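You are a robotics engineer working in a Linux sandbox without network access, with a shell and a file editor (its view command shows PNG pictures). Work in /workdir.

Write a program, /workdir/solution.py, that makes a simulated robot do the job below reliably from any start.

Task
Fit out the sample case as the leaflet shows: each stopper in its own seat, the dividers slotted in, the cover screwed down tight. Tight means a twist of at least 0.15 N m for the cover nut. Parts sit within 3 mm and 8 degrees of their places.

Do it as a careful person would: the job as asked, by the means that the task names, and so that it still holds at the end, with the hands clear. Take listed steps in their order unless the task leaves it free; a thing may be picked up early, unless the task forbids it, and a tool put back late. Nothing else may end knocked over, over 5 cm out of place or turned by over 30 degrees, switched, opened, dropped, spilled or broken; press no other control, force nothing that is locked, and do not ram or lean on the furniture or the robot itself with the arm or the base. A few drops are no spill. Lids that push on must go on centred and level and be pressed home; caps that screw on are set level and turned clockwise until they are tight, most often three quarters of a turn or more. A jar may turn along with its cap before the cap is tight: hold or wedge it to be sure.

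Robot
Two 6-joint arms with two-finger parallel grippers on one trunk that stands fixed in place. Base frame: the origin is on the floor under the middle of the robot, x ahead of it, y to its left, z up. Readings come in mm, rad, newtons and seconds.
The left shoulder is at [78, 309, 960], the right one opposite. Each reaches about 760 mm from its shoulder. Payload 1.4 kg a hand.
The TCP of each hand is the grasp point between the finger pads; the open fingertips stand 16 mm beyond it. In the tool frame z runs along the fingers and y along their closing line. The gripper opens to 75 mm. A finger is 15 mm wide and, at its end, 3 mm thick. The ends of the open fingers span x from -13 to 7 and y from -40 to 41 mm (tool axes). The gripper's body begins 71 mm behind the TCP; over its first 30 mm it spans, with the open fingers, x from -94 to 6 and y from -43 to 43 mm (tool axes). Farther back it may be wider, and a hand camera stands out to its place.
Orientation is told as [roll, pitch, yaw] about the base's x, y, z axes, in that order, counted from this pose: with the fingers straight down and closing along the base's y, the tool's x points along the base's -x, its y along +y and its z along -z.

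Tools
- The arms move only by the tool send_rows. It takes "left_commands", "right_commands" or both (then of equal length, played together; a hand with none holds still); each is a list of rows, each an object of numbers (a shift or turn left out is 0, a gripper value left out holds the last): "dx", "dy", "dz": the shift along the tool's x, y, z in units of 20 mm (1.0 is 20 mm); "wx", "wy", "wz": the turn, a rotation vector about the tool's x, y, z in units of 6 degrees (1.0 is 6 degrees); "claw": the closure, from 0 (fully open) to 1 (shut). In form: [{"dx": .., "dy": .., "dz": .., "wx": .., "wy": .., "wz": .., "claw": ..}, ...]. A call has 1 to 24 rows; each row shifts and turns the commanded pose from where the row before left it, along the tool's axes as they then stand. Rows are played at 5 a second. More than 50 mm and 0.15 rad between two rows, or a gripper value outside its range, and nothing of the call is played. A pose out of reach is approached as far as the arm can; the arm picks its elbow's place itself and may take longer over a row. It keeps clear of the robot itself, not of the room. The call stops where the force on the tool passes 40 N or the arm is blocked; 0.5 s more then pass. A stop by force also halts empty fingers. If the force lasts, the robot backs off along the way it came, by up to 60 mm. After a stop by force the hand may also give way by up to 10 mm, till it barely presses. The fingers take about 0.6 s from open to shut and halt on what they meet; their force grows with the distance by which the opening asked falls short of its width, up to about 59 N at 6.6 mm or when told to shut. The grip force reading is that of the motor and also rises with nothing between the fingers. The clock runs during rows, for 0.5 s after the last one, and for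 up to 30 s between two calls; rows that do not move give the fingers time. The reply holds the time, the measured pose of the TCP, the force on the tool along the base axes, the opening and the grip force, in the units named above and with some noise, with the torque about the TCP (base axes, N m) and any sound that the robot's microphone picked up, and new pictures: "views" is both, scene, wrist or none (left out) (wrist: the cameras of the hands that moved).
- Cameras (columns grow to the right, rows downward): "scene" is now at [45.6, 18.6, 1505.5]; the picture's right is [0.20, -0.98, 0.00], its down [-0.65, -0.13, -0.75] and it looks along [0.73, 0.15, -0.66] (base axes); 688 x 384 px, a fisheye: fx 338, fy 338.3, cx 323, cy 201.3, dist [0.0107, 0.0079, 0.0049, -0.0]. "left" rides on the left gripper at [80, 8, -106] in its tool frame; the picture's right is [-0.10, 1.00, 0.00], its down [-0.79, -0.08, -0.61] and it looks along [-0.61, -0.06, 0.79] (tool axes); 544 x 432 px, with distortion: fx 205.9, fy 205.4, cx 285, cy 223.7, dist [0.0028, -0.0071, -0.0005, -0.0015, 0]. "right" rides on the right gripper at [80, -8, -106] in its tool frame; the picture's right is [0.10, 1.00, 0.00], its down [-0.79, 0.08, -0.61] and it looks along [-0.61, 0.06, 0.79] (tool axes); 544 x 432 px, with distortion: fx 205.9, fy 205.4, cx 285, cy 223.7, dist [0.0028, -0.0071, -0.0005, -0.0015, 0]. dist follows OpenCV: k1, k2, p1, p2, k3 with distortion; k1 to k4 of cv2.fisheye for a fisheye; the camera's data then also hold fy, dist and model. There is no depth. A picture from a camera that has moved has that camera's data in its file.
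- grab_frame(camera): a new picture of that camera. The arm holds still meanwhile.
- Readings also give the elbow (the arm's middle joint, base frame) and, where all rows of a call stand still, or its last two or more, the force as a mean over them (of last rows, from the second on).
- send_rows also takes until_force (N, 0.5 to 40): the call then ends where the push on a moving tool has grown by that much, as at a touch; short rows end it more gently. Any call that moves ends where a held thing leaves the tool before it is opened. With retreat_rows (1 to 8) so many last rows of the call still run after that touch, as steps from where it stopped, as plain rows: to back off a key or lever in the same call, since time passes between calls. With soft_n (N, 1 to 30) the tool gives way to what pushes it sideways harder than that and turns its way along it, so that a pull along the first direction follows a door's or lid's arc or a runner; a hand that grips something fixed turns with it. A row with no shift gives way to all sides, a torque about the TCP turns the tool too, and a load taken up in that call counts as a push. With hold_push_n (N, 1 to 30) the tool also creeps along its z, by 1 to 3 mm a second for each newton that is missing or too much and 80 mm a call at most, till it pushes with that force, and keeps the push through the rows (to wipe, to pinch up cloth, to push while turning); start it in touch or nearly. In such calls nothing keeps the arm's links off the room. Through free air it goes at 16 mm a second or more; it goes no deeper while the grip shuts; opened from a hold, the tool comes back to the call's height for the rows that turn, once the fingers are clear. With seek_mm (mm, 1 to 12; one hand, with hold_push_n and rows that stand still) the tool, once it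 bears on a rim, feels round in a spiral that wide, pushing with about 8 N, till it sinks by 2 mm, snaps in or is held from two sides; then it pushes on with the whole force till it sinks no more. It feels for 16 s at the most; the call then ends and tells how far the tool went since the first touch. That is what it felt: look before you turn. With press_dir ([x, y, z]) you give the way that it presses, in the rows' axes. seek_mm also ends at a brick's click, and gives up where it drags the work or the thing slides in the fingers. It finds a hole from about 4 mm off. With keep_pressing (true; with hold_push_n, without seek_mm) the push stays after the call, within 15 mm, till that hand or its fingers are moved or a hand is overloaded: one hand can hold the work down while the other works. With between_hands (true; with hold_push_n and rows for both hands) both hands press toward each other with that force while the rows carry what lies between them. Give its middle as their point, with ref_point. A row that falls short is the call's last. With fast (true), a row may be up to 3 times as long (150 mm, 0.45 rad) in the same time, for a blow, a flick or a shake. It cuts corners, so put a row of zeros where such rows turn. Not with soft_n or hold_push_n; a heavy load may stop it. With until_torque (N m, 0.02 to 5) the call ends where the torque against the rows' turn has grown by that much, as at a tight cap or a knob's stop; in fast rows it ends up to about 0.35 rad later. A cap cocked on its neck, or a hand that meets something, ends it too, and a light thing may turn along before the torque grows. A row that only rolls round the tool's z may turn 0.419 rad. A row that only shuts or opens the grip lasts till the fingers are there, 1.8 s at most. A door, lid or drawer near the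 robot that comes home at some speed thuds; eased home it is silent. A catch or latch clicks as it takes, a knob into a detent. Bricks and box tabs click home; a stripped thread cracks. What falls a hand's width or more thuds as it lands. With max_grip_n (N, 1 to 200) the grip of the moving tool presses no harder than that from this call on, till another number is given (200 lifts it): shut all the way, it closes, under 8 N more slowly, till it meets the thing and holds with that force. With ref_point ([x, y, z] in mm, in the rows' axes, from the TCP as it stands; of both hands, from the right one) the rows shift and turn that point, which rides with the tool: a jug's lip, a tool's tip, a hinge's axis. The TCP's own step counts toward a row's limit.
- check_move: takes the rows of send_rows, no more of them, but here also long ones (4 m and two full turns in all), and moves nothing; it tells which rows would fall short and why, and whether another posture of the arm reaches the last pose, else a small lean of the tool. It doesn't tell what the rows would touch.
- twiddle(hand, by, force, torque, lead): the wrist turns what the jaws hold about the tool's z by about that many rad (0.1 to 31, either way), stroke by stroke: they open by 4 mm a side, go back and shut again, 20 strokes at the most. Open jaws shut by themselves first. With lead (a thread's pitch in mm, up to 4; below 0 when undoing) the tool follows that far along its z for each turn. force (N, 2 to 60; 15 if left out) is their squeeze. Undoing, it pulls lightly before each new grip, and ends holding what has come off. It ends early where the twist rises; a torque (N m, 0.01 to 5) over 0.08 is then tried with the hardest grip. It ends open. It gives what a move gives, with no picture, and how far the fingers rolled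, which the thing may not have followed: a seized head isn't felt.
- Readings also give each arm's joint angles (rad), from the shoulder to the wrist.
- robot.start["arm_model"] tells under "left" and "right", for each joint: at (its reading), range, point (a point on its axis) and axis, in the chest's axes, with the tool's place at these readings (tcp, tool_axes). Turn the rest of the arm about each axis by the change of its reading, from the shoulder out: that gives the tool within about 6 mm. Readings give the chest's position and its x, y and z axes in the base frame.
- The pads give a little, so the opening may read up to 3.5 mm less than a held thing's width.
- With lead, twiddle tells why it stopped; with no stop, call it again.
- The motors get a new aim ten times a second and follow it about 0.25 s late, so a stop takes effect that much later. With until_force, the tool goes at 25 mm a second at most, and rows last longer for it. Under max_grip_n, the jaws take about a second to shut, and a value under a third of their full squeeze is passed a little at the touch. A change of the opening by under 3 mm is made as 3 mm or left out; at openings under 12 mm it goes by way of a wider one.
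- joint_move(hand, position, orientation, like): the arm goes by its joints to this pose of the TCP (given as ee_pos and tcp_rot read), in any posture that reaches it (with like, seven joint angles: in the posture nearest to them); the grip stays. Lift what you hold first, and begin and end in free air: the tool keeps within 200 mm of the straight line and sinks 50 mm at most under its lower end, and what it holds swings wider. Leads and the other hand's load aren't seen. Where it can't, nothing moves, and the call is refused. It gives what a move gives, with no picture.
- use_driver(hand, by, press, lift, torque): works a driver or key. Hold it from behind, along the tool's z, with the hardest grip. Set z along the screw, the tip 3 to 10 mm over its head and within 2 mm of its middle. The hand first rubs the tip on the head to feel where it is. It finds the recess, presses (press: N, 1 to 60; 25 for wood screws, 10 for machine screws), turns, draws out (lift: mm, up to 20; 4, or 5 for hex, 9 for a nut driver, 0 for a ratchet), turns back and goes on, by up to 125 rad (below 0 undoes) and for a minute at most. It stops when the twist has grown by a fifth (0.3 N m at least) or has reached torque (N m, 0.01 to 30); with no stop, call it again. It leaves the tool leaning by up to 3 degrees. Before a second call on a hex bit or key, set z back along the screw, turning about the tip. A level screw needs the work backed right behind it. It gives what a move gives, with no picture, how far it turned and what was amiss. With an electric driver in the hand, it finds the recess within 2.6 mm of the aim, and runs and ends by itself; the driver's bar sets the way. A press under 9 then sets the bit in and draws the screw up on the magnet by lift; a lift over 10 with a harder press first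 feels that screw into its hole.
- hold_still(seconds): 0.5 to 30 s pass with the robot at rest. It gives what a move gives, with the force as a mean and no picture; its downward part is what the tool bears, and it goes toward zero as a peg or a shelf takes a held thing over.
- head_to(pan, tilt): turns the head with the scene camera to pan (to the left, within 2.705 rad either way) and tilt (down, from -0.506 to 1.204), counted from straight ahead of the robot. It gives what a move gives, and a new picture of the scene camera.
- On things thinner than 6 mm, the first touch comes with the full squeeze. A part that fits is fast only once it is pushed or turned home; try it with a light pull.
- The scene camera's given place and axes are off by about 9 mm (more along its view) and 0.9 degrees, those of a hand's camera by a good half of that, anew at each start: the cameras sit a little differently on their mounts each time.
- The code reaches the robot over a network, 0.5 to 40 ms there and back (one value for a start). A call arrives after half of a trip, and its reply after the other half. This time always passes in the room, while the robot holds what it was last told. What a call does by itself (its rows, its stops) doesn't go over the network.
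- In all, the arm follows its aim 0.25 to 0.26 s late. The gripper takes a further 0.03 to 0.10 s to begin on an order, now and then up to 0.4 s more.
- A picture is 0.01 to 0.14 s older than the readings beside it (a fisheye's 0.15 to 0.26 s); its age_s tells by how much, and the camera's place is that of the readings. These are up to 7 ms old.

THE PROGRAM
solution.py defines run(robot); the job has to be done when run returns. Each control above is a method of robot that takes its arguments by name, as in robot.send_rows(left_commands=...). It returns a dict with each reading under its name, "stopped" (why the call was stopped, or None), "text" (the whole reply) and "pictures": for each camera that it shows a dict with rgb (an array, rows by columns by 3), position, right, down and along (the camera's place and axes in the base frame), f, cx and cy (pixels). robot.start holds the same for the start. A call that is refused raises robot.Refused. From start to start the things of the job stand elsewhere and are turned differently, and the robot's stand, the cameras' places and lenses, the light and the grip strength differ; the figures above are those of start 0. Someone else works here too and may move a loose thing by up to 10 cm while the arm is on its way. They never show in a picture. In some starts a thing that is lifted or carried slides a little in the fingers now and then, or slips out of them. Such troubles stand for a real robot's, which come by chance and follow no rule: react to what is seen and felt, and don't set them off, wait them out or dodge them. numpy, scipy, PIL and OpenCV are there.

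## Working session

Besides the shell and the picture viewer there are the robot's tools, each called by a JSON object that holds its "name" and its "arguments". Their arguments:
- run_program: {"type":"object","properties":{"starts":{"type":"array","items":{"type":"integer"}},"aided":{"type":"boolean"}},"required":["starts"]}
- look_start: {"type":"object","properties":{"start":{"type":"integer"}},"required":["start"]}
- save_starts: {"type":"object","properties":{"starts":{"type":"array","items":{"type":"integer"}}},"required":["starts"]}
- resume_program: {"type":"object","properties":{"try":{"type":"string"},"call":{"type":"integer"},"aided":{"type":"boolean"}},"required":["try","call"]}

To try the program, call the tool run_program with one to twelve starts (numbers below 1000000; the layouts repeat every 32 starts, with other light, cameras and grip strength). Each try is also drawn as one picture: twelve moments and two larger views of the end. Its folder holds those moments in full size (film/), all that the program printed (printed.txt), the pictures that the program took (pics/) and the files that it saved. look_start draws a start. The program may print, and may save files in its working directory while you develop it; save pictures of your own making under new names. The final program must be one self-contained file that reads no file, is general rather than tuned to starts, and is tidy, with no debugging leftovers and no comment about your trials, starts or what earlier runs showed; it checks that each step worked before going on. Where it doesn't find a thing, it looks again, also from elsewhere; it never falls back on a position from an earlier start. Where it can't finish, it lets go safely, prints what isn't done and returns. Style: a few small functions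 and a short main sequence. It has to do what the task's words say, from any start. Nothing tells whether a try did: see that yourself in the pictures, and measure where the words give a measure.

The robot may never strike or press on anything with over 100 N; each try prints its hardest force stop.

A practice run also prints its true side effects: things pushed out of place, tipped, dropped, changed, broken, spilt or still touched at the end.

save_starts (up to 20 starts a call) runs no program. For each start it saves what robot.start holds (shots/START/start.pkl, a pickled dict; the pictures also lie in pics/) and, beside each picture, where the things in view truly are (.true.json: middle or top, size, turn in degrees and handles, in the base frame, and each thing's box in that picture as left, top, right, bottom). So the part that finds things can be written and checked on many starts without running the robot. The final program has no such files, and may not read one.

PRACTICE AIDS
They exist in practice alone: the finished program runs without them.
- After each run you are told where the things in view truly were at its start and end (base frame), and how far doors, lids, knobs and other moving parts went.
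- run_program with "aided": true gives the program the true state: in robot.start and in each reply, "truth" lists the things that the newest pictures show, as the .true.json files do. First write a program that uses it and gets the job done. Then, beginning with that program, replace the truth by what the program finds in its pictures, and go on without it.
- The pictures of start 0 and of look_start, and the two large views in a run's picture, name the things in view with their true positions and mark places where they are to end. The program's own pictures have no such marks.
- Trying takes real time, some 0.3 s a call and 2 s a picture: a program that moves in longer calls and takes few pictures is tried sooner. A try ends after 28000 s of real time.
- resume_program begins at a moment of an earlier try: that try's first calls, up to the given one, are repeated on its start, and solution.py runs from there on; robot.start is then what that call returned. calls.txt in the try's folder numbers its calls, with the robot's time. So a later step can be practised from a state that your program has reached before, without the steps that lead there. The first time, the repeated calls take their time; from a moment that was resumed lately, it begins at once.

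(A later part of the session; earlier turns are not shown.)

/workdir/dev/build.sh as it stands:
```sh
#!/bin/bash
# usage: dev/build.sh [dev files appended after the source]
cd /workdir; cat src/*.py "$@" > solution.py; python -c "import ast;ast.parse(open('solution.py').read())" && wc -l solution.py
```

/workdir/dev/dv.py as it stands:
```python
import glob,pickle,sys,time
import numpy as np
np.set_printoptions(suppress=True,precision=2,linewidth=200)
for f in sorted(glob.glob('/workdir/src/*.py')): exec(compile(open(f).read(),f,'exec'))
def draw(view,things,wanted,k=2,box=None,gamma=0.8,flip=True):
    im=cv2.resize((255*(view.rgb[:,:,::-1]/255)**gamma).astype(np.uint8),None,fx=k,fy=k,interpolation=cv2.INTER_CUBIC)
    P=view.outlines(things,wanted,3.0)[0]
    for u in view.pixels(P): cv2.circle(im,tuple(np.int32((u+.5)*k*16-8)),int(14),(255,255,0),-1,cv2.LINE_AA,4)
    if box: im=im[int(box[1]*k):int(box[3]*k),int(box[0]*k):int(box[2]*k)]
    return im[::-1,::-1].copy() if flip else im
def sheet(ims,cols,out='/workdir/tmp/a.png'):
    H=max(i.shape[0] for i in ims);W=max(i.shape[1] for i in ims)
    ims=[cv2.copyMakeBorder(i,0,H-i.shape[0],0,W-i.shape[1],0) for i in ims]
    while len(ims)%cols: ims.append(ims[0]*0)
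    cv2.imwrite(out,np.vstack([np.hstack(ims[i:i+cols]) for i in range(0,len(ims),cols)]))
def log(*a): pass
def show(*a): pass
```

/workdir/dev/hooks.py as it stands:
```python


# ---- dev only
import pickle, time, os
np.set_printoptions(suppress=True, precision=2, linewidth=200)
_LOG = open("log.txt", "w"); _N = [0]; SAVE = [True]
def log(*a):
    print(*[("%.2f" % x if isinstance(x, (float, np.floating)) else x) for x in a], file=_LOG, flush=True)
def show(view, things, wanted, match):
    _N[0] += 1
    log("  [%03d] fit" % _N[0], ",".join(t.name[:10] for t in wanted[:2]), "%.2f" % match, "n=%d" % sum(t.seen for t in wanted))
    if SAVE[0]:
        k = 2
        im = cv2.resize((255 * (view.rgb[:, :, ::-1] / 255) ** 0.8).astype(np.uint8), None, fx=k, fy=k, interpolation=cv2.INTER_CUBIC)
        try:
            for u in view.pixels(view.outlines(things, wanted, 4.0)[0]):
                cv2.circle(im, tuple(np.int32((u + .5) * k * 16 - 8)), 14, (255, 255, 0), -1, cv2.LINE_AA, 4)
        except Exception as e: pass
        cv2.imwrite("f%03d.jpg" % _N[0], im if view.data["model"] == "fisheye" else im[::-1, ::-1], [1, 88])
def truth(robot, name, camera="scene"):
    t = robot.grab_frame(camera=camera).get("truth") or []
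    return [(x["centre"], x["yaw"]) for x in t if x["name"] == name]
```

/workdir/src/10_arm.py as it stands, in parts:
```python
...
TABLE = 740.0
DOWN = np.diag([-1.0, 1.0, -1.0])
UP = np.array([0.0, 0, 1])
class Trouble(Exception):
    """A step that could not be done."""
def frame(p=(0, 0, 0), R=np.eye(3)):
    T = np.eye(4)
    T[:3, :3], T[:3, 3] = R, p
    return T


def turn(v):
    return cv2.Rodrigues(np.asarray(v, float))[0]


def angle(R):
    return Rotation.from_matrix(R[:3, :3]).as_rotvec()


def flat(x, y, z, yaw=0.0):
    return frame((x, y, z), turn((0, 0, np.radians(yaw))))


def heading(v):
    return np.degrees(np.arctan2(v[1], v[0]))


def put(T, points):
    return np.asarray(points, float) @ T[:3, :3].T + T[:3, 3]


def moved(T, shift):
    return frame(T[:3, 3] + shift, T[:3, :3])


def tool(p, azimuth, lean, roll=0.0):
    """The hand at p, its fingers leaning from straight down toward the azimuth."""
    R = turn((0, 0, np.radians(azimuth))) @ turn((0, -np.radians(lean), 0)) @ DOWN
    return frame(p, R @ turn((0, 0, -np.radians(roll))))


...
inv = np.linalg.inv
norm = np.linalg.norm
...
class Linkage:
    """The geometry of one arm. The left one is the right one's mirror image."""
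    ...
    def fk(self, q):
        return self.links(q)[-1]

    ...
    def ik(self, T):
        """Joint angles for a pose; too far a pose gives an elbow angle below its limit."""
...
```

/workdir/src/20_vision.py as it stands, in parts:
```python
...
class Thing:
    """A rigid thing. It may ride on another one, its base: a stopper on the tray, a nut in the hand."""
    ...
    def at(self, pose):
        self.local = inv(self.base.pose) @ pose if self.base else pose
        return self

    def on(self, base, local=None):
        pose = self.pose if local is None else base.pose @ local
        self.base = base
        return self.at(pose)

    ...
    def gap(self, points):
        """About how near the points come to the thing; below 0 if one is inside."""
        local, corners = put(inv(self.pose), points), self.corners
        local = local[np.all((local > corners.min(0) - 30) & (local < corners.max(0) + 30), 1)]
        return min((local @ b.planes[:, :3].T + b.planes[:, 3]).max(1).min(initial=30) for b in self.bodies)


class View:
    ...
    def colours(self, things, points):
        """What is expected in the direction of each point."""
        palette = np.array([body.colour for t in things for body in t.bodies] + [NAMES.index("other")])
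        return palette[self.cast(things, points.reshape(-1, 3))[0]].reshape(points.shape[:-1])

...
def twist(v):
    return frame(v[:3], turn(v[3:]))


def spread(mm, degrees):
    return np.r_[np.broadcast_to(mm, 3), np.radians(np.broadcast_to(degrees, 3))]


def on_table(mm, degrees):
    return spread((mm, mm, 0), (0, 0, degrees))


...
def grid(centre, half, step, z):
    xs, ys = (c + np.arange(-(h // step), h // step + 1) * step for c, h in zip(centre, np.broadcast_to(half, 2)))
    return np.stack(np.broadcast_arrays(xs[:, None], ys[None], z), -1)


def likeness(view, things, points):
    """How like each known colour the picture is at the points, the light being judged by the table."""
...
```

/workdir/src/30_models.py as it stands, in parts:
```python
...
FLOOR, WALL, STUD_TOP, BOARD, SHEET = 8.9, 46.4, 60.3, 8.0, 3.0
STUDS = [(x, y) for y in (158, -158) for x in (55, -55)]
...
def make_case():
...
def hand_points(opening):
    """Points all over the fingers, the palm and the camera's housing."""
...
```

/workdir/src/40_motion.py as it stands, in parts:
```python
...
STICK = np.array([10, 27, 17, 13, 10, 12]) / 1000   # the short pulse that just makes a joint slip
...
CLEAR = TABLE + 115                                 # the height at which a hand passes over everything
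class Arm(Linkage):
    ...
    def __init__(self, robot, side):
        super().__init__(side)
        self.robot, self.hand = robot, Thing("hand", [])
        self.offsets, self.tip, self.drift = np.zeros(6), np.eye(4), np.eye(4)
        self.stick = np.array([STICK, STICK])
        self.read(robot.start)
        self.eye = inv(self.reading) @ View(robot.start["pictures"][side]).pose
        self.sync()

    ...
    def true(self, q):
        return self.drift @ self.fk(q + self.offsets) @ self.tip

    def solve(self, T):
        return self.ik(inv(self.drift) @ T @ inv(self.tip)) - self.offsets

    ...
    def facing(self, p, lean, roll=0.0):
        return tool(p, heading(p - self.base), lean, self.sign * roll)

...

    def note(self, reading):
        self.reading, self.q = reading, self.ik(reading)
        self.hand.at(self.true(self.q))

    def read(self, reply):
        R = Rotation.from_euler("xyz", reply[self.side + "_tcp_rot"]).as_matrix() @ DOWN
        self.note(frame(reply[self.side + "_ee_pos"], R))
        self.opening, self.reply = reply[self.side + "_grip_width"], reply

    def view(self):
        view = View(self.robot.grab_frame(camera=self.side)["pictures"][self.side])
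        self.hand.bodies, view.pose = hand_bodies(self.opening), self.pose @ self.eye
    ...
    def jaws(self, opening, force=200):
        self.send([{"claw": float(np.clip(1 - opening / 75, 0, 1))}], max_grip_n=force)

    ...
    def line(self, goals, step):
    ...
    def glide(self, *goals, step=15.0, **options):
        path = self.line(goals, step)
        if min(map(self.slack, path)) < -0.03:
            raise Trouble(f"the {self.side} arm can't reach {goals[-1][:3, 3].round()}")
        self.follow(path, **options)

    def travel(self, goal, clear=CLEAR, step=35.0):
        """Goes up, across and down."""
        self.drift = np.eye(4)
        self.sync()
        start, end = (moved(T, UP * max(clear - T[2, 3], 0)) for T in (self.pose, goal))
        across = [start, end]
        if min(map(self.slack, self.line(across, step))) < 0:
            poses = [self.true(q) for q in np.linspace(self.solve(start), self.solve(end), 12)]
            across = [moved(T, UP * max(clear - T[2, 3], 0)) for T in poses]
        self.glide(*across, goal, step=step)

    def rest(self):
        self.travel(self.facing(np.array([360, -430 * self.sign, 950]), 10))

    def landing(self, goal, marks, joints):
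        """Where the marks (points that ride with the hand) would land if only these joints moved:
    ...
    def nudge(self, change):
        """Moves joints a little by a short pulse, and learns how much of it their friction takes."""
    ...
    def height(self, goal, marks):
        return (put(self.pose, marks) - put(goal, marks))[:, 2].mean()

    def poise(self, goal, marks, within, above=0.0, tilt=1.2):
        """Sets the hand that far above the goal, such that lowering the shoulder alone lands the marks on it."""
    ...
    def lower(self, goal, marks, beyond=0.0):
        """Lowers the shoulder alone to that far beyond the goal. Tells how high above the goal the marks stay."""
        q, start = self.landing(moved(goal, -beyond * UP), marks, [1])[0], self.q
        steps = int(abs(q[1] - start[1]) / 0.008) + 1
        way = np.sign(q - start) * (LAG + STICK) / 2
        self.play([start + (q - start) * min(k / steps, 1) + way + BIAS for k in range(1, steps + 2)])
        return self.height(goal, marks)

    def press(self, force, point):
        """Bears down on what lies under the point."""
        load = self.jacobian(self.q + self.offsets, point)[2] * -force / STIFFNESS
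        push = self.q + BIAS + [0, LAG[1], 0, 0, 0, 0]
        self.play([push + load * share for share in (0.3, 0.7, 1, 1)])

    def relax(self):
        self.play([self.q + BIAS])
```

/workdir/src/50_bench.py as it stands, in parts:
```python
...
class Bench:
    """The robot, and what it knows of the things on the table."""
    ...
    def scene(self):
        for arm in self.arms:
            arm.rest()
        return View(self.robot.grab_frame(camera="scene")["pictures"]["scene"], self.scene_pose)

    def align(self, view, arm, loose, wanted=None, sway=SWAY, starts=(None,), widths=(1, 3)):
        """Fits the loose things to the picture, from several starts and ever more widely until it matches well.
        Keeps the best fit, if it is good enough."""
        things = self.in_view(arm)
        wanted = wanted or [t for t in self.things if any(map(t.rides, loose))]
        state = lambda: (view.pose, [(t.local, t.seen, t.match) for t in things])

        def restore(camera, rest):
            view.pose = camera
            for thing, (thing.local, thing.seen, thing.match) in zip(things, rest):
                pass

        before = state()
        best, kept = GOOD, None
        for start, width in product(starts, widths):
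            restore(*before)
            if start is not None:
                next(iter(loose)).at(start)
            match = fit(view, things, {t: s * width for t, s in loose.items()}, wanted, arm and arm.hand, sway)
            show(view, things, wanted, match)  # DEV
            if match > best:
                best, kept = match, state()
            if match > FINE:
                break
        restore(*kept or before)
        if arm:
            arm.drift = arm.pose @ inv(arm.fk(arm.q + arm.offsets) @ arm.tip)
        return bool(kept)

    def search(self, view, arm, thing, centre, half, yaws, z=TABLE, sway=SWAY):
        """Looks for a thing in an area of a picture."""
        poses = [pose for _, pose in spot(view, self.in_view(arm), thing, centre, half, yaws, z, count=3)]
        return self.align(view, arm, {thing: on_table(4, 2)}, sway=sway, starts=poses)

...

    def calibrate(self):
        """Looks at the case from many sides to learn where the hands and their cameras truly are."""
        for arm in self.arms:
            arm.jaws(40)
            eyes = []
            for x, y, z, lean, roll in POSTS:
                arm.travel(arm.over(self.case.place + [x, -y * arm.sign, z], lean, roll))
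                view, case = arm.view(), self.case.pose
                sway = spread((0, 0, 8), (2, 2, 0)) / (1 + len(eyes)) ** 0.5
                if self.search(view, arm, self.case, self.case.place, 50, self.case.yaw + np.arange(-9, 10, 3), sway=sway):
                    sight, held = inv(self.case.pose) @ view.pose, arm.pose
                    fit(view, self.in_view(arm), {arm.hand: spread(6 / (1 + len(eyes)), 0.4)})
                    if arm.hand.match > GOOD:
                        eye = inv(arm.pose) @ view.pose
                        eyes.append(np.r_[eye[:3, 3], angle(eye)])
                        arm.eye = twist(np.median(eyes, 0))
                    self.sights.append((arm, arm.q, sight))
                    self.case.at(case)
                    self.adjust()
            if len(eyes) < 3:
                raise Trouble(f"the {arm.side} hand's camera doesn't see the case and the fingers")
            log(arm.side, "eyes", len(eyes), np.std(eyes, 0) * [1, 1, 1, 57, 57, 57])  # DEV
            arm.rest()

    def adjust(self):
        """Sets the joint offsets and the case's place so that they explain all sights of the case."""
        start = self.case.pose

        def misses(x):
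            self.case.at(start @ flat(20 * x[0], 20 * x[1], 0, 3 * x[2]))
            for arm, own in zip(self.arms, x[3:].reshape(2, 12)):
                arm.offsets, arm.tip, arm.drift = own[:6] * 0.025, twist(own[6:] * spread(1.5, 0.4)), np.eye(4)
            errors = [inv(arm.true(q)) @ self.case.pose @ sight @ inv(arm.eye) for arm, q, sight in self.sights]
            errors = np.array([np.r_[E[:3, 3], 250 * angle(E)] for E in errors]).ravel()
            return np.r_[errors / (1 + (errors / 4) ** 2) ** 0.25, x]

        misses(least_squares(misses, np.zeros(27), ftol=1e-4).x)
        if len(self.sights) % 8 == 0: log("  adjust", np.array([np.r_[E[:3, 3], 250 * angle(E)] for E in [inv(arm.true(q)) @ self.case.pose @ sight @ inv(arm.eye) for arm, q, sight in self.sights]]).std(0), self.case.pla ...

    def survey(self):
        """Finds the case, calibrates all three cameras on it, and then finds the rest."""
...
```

```bash
cd /workdir; cat > tmp/b1.py <<'E'
exec(open('dev/dv.py').read())
S=pickle.load(open(sorted(glob.glob('runs/*/sights.pkl'))[-1],'rb')); K={s:Linkage(s) for s in ('left','right')}
prev={s:K[s].ik(tool(np.array([360,-430*K[s].sign,950.]),heading(np.array([300,-130*K[s].sign])),10)) for s in K}; W=[]
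for s,q,si,eye in S: W.append(np.sign(q-prev[s])); prev[s]=q
for use in ([],[0],[4],[5],[0,4],[0,4,5]):
    def res(x):
        c=flat(582+20*x[0],12+20*x[1],740,3*x[2]); out=[]
        for (s,q,si,eye),w in zip(S,W):
            o=x[3:15] if s=='left' else x[15:27]; b=np.zeros(6); b[use]=x[27:]*0.003
            T=K[s].fk(q+o[:6]*0.025-w*b)@twist(o[6:]*spread(1.5,0.4)); Tt=c@si@inv(eye); out.append(np.r_[Tt[:3,3]-T[:3,3],250*angle(Tt@inv(T))])
        return np.r_[np.ravel(out),x]
    r=least_squares(res,np.zeros(27+len(use))); print(use,r.x[27:]*3,'cost %.1f'%r.cost,r.fun[:96].reshape(-1,6).std(0),r.x[:3]*[20,20,3])
    if use==[0]: print(r.fun[:96].reshape(-1,6).T.round(1)); print(r.x[3:9]*25,r.x[15:21]*25)
E
python tmp/b1.py
```

```text
[] [] cost 63.4 [0.8  1.89 0.74 1.   0.63 0.72] [-4.17  8.42  0.36]
[0] [2.52] cost 55.9 [0.63 1.81 0.65 0.98 0.61 0.59] [-2.46  8.29  0.34]
[[-1.6 -0.2  0.3  0.2  0.1  0.2  0.8  0.2 -0.7 -0.2 -0.6 -0.5  0.   0.3  1.1  0.6]
 [-2.5  0.2 -0.9  0.7 -0.8 -1.   1.5  1.6  2.   1.   1.6 -0.3  1.5  1.1 -5.2 -0.7]
 [ 1.4  0.6 -0.  -0.7 -0.1  0.4 -0.3 -1.2  0.7  0.9  0.  -0.4 -0.3  0.2 -0.3 -0.7]
 [-1.   0.5 -0.5 -0.1 -0.1 -1.   1.8  1.7  0.6 -0.8  0.1 -0.7 -0.6  1.1  0.9 -1.6]
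 [-0.2  0.   0.3  0.1 -0.8 -0.9  0.8 -1.   0.5  0.1 -0.5 -0.2 -0.7 -0.8  1.  -0.7]
 [-0.6 -0.   0.5 -0.2  0.4  1.2  0.3 -0.5  0.2 -0.5 -1.   0.5 -0.3 -0.4  1.   0.5]]
[  9.63   4.11   2.31  22.39  69.4  -30.59] [ 21.33  -1.92  12.39 -21.01  22.32 -12.34]
[4] [0.87] cost 62.9 [0.8  1.88 0.74 0.95 0.62 0.73] [-4.41  8.43  0.35]
[5] [1.68] cost 61.8 [0.8  1.9  0.73 1.01 0.59 0.54] [-4.2   8.46  0.36]
[0, 4] [2.48 0.41] cost 55.8 [0.64 1.81 0.65 0.95 0.61 0.6 ] [-2.6   8.3   0.34]
[0, 4, 5] [2.35 0.41 0.72] cost 55.5 [0.65 1.82 0.65 0.96 0.59 0.54] [-2.7   8.32  0.34]
```

```bash
cd /workdir
python - <<'E'
p='src/40_motion.py'; s=open(p).read()
s=s.replace('''        self.stick = np.array([STICK, STICK])
''','''        self.stick, self.q, self.backlash = np.array([STICK, STICK]), np.zeros(6), np.zeros(6)
''')
s=s.replace('''    def note(self, reading):
        self.reading, self.q = reading, self.ik(reading)
        self.hand.at(self.true(self.q))

    def read(self, reply):
        R = Rotation.from_euler("xyz", reply[self.side + "_tcp_rot"]).as_matrix() @ DOWN
        self.note(frame(reply[self.side + "_ee_pos"], R))
        self.opening, self.reply = reply[self.side + "_grip_width"], reply
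''','''    def read(self, reply):
        R = Rotation.from_euler("xyz", reply[self.side + "_tcp_rot"]).as_matrix() @ DOWN
        self.reading, self.opening = frame(reply[self.side + "_ee_pos"], R), reply[self.side + "_grip_width"]
        before, self.q, self.reply = self.q, self.ik(self.reading), reply
        self.backlash[0] = np.clip(self.backlash[0] + before[0] - self.q[0], -0.0025, 0.0025)
        self.hand.at(self.true(self.q))
''')
s=s.replace('''return self.drift @ self.fk(q + self.offsets) @ self.tip''','''return self.drift @ self.fk(q + self.backlash + self.offsets) @ self.tip''')
s=s.replace('''inv(self.tip)) - self.offsets''','''inv(self.tip)) - self.offsets - self.backlash''')
s=s.replace('''        start, end = (moved(T, UP * max(clear - T[2, 3], 0)) for T in (self.pose, goal))
        across = [start, end]
        if min(map(self.slack, self.line(across, step))) < 0:
            poses = [self.true(q) for q in np.linspace(self.solve(start), self.solve(end), 12)]
            across = [moved(T, UP * max(clear - T[2, 3], 0)) for T in poses]
''','''        across = start, end = self.raised(self.pose, clear), self.raised(goal, clear)
        if min(map(self.slack, self.line(across, step))) < 0:
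            across = [self.raised(self.true(q), clear) for q in np.linspace(self.solve(start), self.solve(end), 12)]
''')
s=s.replace('''    def travel(self''','''    def raised(self, T, z):
        """The pose lifted to at least that height, and leant outward if it takes that."""
        T, outward = moved(T, UP * max(z - T[2, 3], 0)), np.cross(T[:3, 3] - self.base, UP)
        poses = [frame(T[:3, 3], turn(outward / norm(outward) * lean) @ T[:3, :3]) for lean in np.arange(0, 0.3, 0.02)]
        return next((P for P in poses if self.room(P) > 0.02), T)

    def travel(self''')
s=s.replace("np.array([360, -430 * self.sign, 950])","np.array([300, -480 * self.sign, 950])")
open(p,'w').write(s)

p='src/50_bench.py'; s=open(p).read()
s=s.replace('''            arm.drift = arm.pose @ inv(arm.fk(arm.q + arm.offsets) @ arm.tip)''','''            arm.drift = arm.pose @ inv(arm.true(arm.q)) @ arm.drift''')
s=s.replace('self.sights.append((arm, arm.q, sight))','self.sights.append((arm, arm.q + arm.backlash, sight))')
s=s.replace('''            errors = [inv(arm.true(q)) @ self.case.pose''','''            errors = [inv(arm.true(q - arm.backlash)) @ self.case.pose''').replace("for E in [inv(arm.true(q)) @","for E in [inv(arm.true(q - arm.backlash)) @")
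s=s.replace('''    def calibrate(self):''','''    def observe(self, arm, thing, mm=2.0):
        """Corrects a thing's place on its base, as this arm sees it now."""
        view = arm.view()
        degrees = min(np.degrees(mm / norm(thing.corners[:, :2], axis=1).max()), 4)
        if not (self.align(view, arm, {thing: on_table(mm, degrees)})
                or self.search(view, arm, thing, thing.place, 40, thing.yaw + np.arange(-12, 13, 4), thing.place[2])):
            raise Trouble(f"the {thing.name} isn't where it was")

    def roomiest(self, arm, poses, opening, beside):
        """The pose that leaves the joints, and the fingers among the other things, the most room."""
        points = hand_points(opening)
        others = [t for t in self.things if t is not beside]

        def worth(T):
            room = min(arm.room(T), arm.room(moved(T, 30 * UP)))
            return -99 + room if room < 0.03 else min(20 * room, 7) + min(min(t.gap(put(T, points)) for t in others), 5)

        return max(poses, key=worth)

    def calibrate(self):''')
open(p,'w').write(s)
E
cat > src/60_steps.py <<'E'


# ---------------------------------------------------------------- taking and setting down

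TIPS = np.array([[0, -12, 12.0], [0, 12, 12]])


def take(bench, arm, thing, grip, force, spare=14):
    """Grips a thing; the grip is the hand's pose in the thing's frame."""
    arm.jaws(thing.width + spare)
    arm.travel(moved(thing.pose @ grip, 35 * UP))
    bench.observe(arm, thing, 3)
    arm.glide(moved(thing.pose @ grip, 8 * UP))
    for _ in range(3):
        bench.observe(arm, thing)
        if arm.landing(thing.pose @ grip, TIPS, [1])[1] < 1.5 and abs(arm.height(thing.pose @ grip, TIPS)) < 1.6:
            break
        arm.poise(thing.pose @ grip, TIPS, 1.0, tilt=2)
    arm.jaws(0, force)
    arm.relax()
    log("gripped", thing.name, arm.opening, (inv(thing.pose @ grip) @ arm.pose)[:3, 3])  # DEV
    if not -4.5 < arm.opening - thing.width < 2:
        raise Trouble(f"the fingers didn't get the {thing.name}")
    thing.at(moved(thing.pose, -(inv(arm.pose) @ thing.pose)[1, 3] * arm.pose[:3, 1]))
    bench.observe(arm, thing, 1)
    thing.on(arm.hand)


def let_go(arm, thing, base, spare=12):
    arm.relax()
    arm.jaws(thing.width + spare)
    thing.on(base)


def round_grips(arm, thing, height, lean=0):
    """Hand poses from all sides for a thing that is round about z, with the fingertips at that height."""
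    foot = thing.place + height * UP
    toward = heading(foot - arm.base)
    return [tool(foot, toward + side, more) @ frame((0, 0, -16)) @ frame((-(5.5 - 3) * (more > 0), 0, 0))
            for side in (0, 20, -20, 40, -40, 60, -60, 80, -80) for more in range(lean, 45, 4)]


def bare_table(bench, view, area):
    return (likeness(view, bench.things, area)[..., 0] > 0.45) & (view.colours(bench.things, area) == 0)


def parking_place(bench, arm, view):
    """A bare place at the arm's side of the table, where it reaches straight down."""
    area = grid((450, -420 * arm.sign), (120, 200), 4, TABLE)
    room = 4 * cv2.distanceTransform(np.pad(np.uint8(bare_table(bench, view, area)), 1), cv2.DIST_L2, 5)[1:-1, 1:-1]
    worth = np.minimum(room, 42) - 0.3 * np.maximum(norm(area - arm.base, axis=2) - 480, 0) + 0.02 * np.abs(area[..., 1])
    return area.reshape(-1, 3)[worth.argmax()]


def park_nut(bench, arm, nut, place):
    grip = inv(nut.pose) @ bench.roomiest(arm, round_grips(arm, nut, 2.5), 42, nut)
    take(bench, arm, nut, grip, 15)
    spare = Thing("", nut.bodies).at(frame(place))
    goal = bench.roomiest(arm, [flat(*place, yaw) @ inv(nut.local) for yaw in range(0, 360, 10)], 42, nut)
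    arm.travel(moved(goal, 12 * UP))
    arm.lower(goal, TIPS, 3)
    let_go(arm, nut, None)
    nut.at(flat(*nut.place[:2], TABLE))


def park_nuts(bench):
    view = bench.scene()
    bench.nuts.sort(key=lambda nut: -nut.place[1])
    for arm, nuts in zip(bench.arms, (bench.nuts[:2], bench.nuts[2:])):
        for nut in nuts:
            park_nut(bench, arm, nut, parking_place(bench, arm, view))
        arm.rest()


def working_place(bench):
    """As near as the table's edge allows, between the tray and the cover."""
    area = grid((400, 0), (120, 160), 4, TABLE)
    edge = area[(bare_table(bench, bench.scene(), area).mean(1) > 0.5).argmax(), 0, 0]
    right, left = (put(t.pose, t.corners)[:, 1] for t in (bench.tray, bench.cover))
    log("edge", edge, right.max(), left.min())  # DEV
    return flat(max(edge + 72, 425), np.clip((right.max() + left.min()) / 2, -10, 10), TABLE)


def draw_case(bench, goal):
    """Hooks two fingers behind the front wall and draws the case near."""
    arm, case = bench.right, bench.case
    hook = tool((-50, 0, 24), 0, 30) @ frame((0, 0, -16))
    arm.jaws(75)
    arm.travel(moved(case.pose @ hook, [15, 0, 50]))
    bench.observe(arm, case, 3)
    arm.glide(moved(case.pose @ hook, [15, 0, 0]))
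    for _ in range(3):
        touch = moved(hook, [0, 0, 0])
        arm.glide(goal @ touch, step=8)
        bench.observe(arm, case, 3) if False else None
        break
E
cat > tmp/h1.py <<'E'
exec(open('dev/dv.py').read())
c=make_case().at(np.eye(4)); P=hand_points(75)
for x in range(-56,-40,2): print(x, round(c.gap(put(tool((x,0,24),0,30)@frame((0,0,-16)),P)),1), end='; ')
print()
for x in range(-92,-74,2): print(x, round(c.gap(put(tool((x,0,22),0,30)@frame((0,0,-16)),P)),1), end='; ')
E
python tmp/h1.py
```

```text
-56 -1.8; -54 -2.2; -52 -1.8; -50 -0.3; -48 0.9; -46 2.3; -44 4.2; -42 5.9; 
-92 4.2; -90 2.2; -88 0.2; -86 -1.4; -84 -3.0; -82 -2.8; -80 -2.5; -78 -2.5; -76 -2.6; 
```

```bash
cd /workdir; python - <<'E'
p='src/60_steps.py'; s=open(p).read()
a=s.index('def round_grips'); b=s.index('def bare_table')
s=s[:a]+'''def tips_at(p, azimuth, lean):
    """The hand with the ends of its fingers at p."""
    return tool(p, azimuth, lean) @ frame((0, 0, -16))


def round_grips(arm, thing, height, leans):
    """Hand poses from all sides for a thing that is round about z, the fingertips that high over its foot."""
    return [tips_at(thing.place + (height + 5.5 * np.sin(np.radians(lean))) * UP, heading(thing.place - arm.base) + side, lean)
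            for lean in leans for side in (0, 20, -20, 40, -40, 60, -60, 80, -80)]


'''+s[b:]
s=s.replace('round_grips(arm, nut, 2.5)','round_grips(arm, nut, 2.5, range(0, 45, 4))').replace('''    spare = Thing("", nut.bodies).at(frame(place))
''','')
a=s.index('def draw_case')
s=s[:a]+'''def shove_case(bench, goal, touch):
    """Slides the case with two spread fingers that touch its front wall at that x: from inside or from outside."""
    arm, case = bench.right, bench.case
    hook, back = tips_at((touch, 0, 23), 0, 30), np.array([14.0 * np.sign(touch + 73), 0, 0])
    arm.jaws(75)
    arm.travel(moved(case.pose @ hook, back + 50 * UP))
    bench.observe(arm, case, 3)
    arm.glide(moved(case.pose @ hook, back))
    short = np.zeros(3)
    for _ in range(3):
        arm.glide(moved(goal @ hook, short), step=8)
        pushed = arm.pose @ inv(hook)
        bench.observe(arm, case.at(flat(*pushed[:2, 3], TABLE, heading(pushed[:, 0]))), 5)
        log("shoved", case.place, case.yaw, goal[:3, 3], (inv(case.pose) @ arm.pose @ inv(hook))[:3, 3])  # DEV
        short[0] += goal[0, 3] - case.place[0]
        if (case.place - goal[:3, 3]) @ back < 5 * 14:
            break
    arm.glide(moved(case.pose @ hook, back))
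    arm.rest()


def enter(bench, arm, thing, seat, marks, depth, within, tilt=1.2):
    """Lowers a held thing into a place of the case that takes it in from that height on."""
    marks = put(thing.local, marks)
    goal = lambda z: moved(bench.case.pose @ seat @ inv(thing.local), z * UP)
    arm.glide(goal(depth + 9))
    for _ in range(4):
        for _ in range(4):
            bench.observe(arm, bench.case)
            if arm.landing(goal(depth), marks, [1])[1] < 1.3 * within and arm.height(goal(depth), marks) < 7:
                break
            arm.poise(goal(depth), marks, within, 4, tilt)
        high = arm.lower(goal(depth), marks, 6)
        log("entered", thing.name, high, (put(arm.pose, marks) - put(goal(depth), marks)).ravel())  # DEV
        if high < -2:
            arm.glide(goal(0), step=5)
            return
        arm.glide(goal(depth + 9))
    raise Trouble(f"the {thing.name} doesn't go into its place")


def put_cover(bench):
    arm, cover = bench.left, bench.cover
    grips = [tips_at((0, 0, 7 + 5.5 * np.sin(np.radians(lean))), -90, lean) for lean in range(10, 45, 4)]
    seat = lambda grip: bench.case.pose @ cover.seat @ grip
    grip = max(grips, key=lambda grip: min(arm.room(cover.pose @ grip), arm.room(seat(grip)), 0.35))
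    take(bench, arm, cover, grip, 45, 24)
    arm.travel(moved(seat(grip), 45 * UP), CLEAR + 10)
    cover.bodies = cover.bodies[:1]
    bench.observe(arm, bench.case, 3)
    enter(bench, arm, cover, cover.seat, [(x, y, 0) for x, y in STUDS], STUD_TOP - WALL, 0.8)
    arm.press(3, cover.place)
    bench.observe(arm, bench.case)
    log("cover", (inv(bench.case.pose) @ cover.pose)[:3, 3], np.degrees(angle(inv(bench.case.pose) @ cover.pose)))  # DEV
    let_go(arm, cover, bench.case, 24)


def screw_nut(bench, arm, nut, stud):
    grip = inv(nut.pose) @ bench.roomiest(arm, round_grips(arm, nut, 2.5, [0]), 42, nut)
    take(bench, arm, nut, grip, 15)
    log("in hand", nut.local[:3, 3], np.degrees(angle(nut.local)))  # DEV
    top = put(bench.case.pose, (*stud, STUD_TOP))
    hand = bench.roomiest(arm, [arm.facing(top + 14 * UP, 0, roll) for roll in (0, 20, -20, 40, -40, 60, -60)], 35, nut)
    seat = inv(bench.case.pose) @ frame(top, (hand @ nut.local)[:3, :3])
    arm.travel(moved(hand, 15 * UP))
    bench.observe(arm, bench.case, 3)
    marks = put(nut.local, [(0, 0, 0)])
    goal = lambda: bench.case.pose @ seat @ inv(nut.local)
    arm.glide(moved(goal(), 9 * UP))
    for _ in range(4):
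        bench.observe(arm, bench.case)
        if arm.landing(goal(), marks, [1])[1] < 0.6 and arm.height(goal(), marks) < 7:
            break
        arm.poise(goal(), marks, 0.5, 4)
    high = arm.lower(goal(), marks, 6)
    bench.observe(arm, bench.case)
    log("on stud", high, put(arm.pose, marks) - put(goal(), marks))  # DEV
    arm.press(3, nut.place)
    bench.observe(arm, bench.case)
    log("pressed", put(arm.pose, marks) - put(goal(), marks))  # DEV
E
cat > dev/x5.py <<'E'
def run(robot):
    t=time.time(); b=Bench(robot); SAVE[0]=False; b.survey(); SAVE[0]=True
    park_nuts(b); log('T',b.right.reply['t'])
    shove_case(b,working_place(b),-49.5); log('T',b.right.reply['t'])
    b.cover.at(b.cover.pose@flat(0,0,0,180*(b.cover.yaw<0)))
    put_cover(b); log('T',b.left.reply['t'])
    a=b.left; screw_nut(b,a,b.nuts[0],STUDS[0])
    pickle.dump([(t.name,t.pose) for t in b.things],open('things.pkl','wb'))
    for k in range(2):
        r=robot.twiddle(hand='left',by=6,lead=0.8,torque=0.2); a.read(r); log(r['text'][:60],[l for l in r['text'].split('\n') if not l.startswith(('left_','right_','chest','head'))],a.pose[:3,3],a.q)
        show(a.view(),b.things+[a.hand],[b.case],0)
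E
dev/build.sh dev/hooks.py dev/x5.py; cat > dev/lg.sh <<'E'
#!/bin/bash
# compact log view: dev/lg.sh runs/X [first] [count]
grep -v -e nudge -e '^ *m 0' $1/log.txt | tr -s ' ' | cut -c1-${W:-220} | paste -sd'|' | sed 's/| poise/ ;/g; s/| \[\([0-9]*\)\] fit/ [\1]/g; s/ n=[0-9]*//g' | tr '|' '\n' | tail -n +${2:-1} | head -${3:-80}
E
chmod +x dev/lg.sh
```

```text
997 solution.py  File "<stdin>", line 18
    s=s[:a]+'''def shove_case(bench, goal, touch):
            ^
SyntaxError: unterminated triple-quoted string literal (detected at line 97)
```

{"name": "run_program", "arguments": {"starts": [0], "aided": true}}

```text
start 0: the program crashed; ended at 231 s after 166 calls; force stops 0; side effects: none; picture: runs/017_start0/film.png
truly, at the start (base frame, mm): sample case middle [582.0, 12.0, 770.0], turned -90.0 degrees; long wine cork middle [457.0, -399.0, 760.0], turned -95.0 degrees; natural wine cork middle [470.0, -246.0, 760.0], turned -95.0 degrees; fat sparkling cork middle [452.0, -450.0, 763.0], turned -95.0 degrees; dark granule cork middle [465.0, -297.0, 759.0], turned -95.0 degrees; short wine cork middle [461.0, -348.0, 759.0], turned -95.0 degrees; plastic-top stopper middle [533.0, -354.0, 764.0], turned -95.0 degrees; wood-top stopper middle [524.0, -456.0, 765.0], turned -95.0 degrees; jar bung middle [542.0, -253.0, 760.0], turned -95.0 degrees; metal-top stopper middle [537.0, -303.0, 764.0], turned -95.0 degrees; tapered flask cork middle [528.0, -405.0, 764.0], turned -95.0 degrees; long divider middle [705.0, -27.0, 766.0], turned -88.0 degrees; short divider middle [642.0, -307.0, 766.0], turned -118.0 degrees; short divider middle [673.0, -324.0, 766.0], turned -118.0 degrees; short divider middle [705.0, -341.0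, 766.0], turned -118.0 degrees; short divider middle [737.0, -358.0, 766.0], turned -118.0 degrees
truly, at the end (base frame, mm): sample case middle [582.0, 12.0, 770.0], turned -90.0 degrees; long wine cork middle [457.0, -399.0, 760.0], turned -95.0 degrees; natural wine cork middle [470.0, -246.0, 760.0], turned -95.0 degrees; fat sparkling cork middle [452.0, -450.0, 763.0], turned -95.0 degrees; dark granule cork middle [465.0, -297.0, 759.0], turned -95.0 degrees; short wine cork middle [461.0, -348.0, 759.0], turned -95.0 degrees; plastic-top stopper middle [533.0, -354.0, 764.0], turned -95.0 degrees; wood-top stopper middle [524.0, -456.0, 765.0], turned -95.0 degrees; jar bung middle [542.0, -253.0, 760.0], turned -95.0 degrees; metal-top stopper middle [537.0, -303.0, 764.0], turned -95.0 degrees; tapered flask cork middle [528.0, -405.0, 764.0], turned -95.0 degrees; long divider middle [705.0, -27.0, 766.0], turned -88.0 degrees; short divider middle [642.0, -307.0, 766.0], turned -118.0 degrees; short divider middle [673.0, -324.0, 766.0], turned -118.0 degrees; short divider middle [705.0, -341.0, 766.0], turned -118.0 degrees; short divider middle [737.0, -358.0, 766.0], turned -118.0 degrees
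Traceback (most recent call last):
  File "solution.py", line 990, in run
    shove_case(b,working_place(b),-49.5); log('T',b.right.reply['t'])
    ^^^^^^^^^^
NameError: name 'shove_case' is not defined
```

```bash
cd /workdir; dev/lg.sh runs/017_start0 5
```

```text
right eyes 8 [0.12 0.1 0.13 0.05 0.07 0.04] [032] case 0.77 [033] tray,long wine 0.89 [034] short rack,short divi 0.67 [035] long rack,long divid 0.70 [036] cover 0.93 [037] cover nut 0.75 [038] cover nut 0.77 [039] cover nut 0.76 [040] cover nut 0.76 [041] cover nut 0.85 [042] cover nut 0.70 ; 4.86 1.44 h 8.0 ; 1.47 0.48 h 0.3 ; 1.63 0.89 h 0.8 ; 0.97 1.00 h 0.7 [043] cover nut 0.83 ; 1.87 1.16 h -0.1 ; 0.60 0.48 h 0.0 [044] cover nut 0.73
gripped cover nut 24.60 [ 0.45 0.38 -0.1 ] [045] cover nut 0.76 [046] cover nut 0.80 [047] cover nut 0.86 ; 5.66 1.48 h 9.6 ; 2.03 1.04 h 4.3 ; 3.16 1.73 h 0.4 ; 2.06 1.54 h 0.1 ; 1.63 1.57 h 0.2 ; 0.16 1.58 h 0.3 [048] cover nut 0.80 ; 2.08 1.61 h -0.4 ; 0.61 0.79 h -0.6 [049] cover nut 0.82
gripped cover nut 24.60 [-0.32 -0.69 0.51] [050] cover nut 0.83 [051] cover nut 0.75 [052] cover nut 0.79 ; 4.59 1.16 h 8.9 ; 2.56 0.63 h -0.3 ; 1.51 0.56 h 0.1 ; 0.22 0.33 h -0.1 [053] cover nut 0.79
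gripped cover nut 24.20 [-0.17 -0.93 -2.86] [054] cover nut 0.80 [055] cover nut 0.01 [056] cover nut 0.01 [057] cover nut 0.87 [058] cover nut 0.01 [059] cover nut 0.01 [060] cover nut 0.53 [061] cover nut 0.59 [062] cover nut 0.03 [063] cover nut 0.03 [064] cover nut 0.03 [065] cover nut 0.03 ; 21.33 12.36 h 9.2 ; 5.10 0.52 h -0.4 ; 1.47 1.20 h 0.2 ; 0.98 1.22 h 0.2 [066] cover nut 0.03 [067] cover nut 0.89 ; 18.50 1.32 h 0.8 ; 3.40 0.21 h -0.1 ; 0.32 0.74 h 0.3 [068] cover nut 0.89 ; 1.96 0.83 h 0.1 ; 1.30 1.13 h 0.1 ; 1.20 1.02 h 0.2 ; 0.75 1.19 h 0.0
gripped cover nut 24.60 [ 1.02 0.95 -0.24] [069] cover nut 0.82
T 231.20
```

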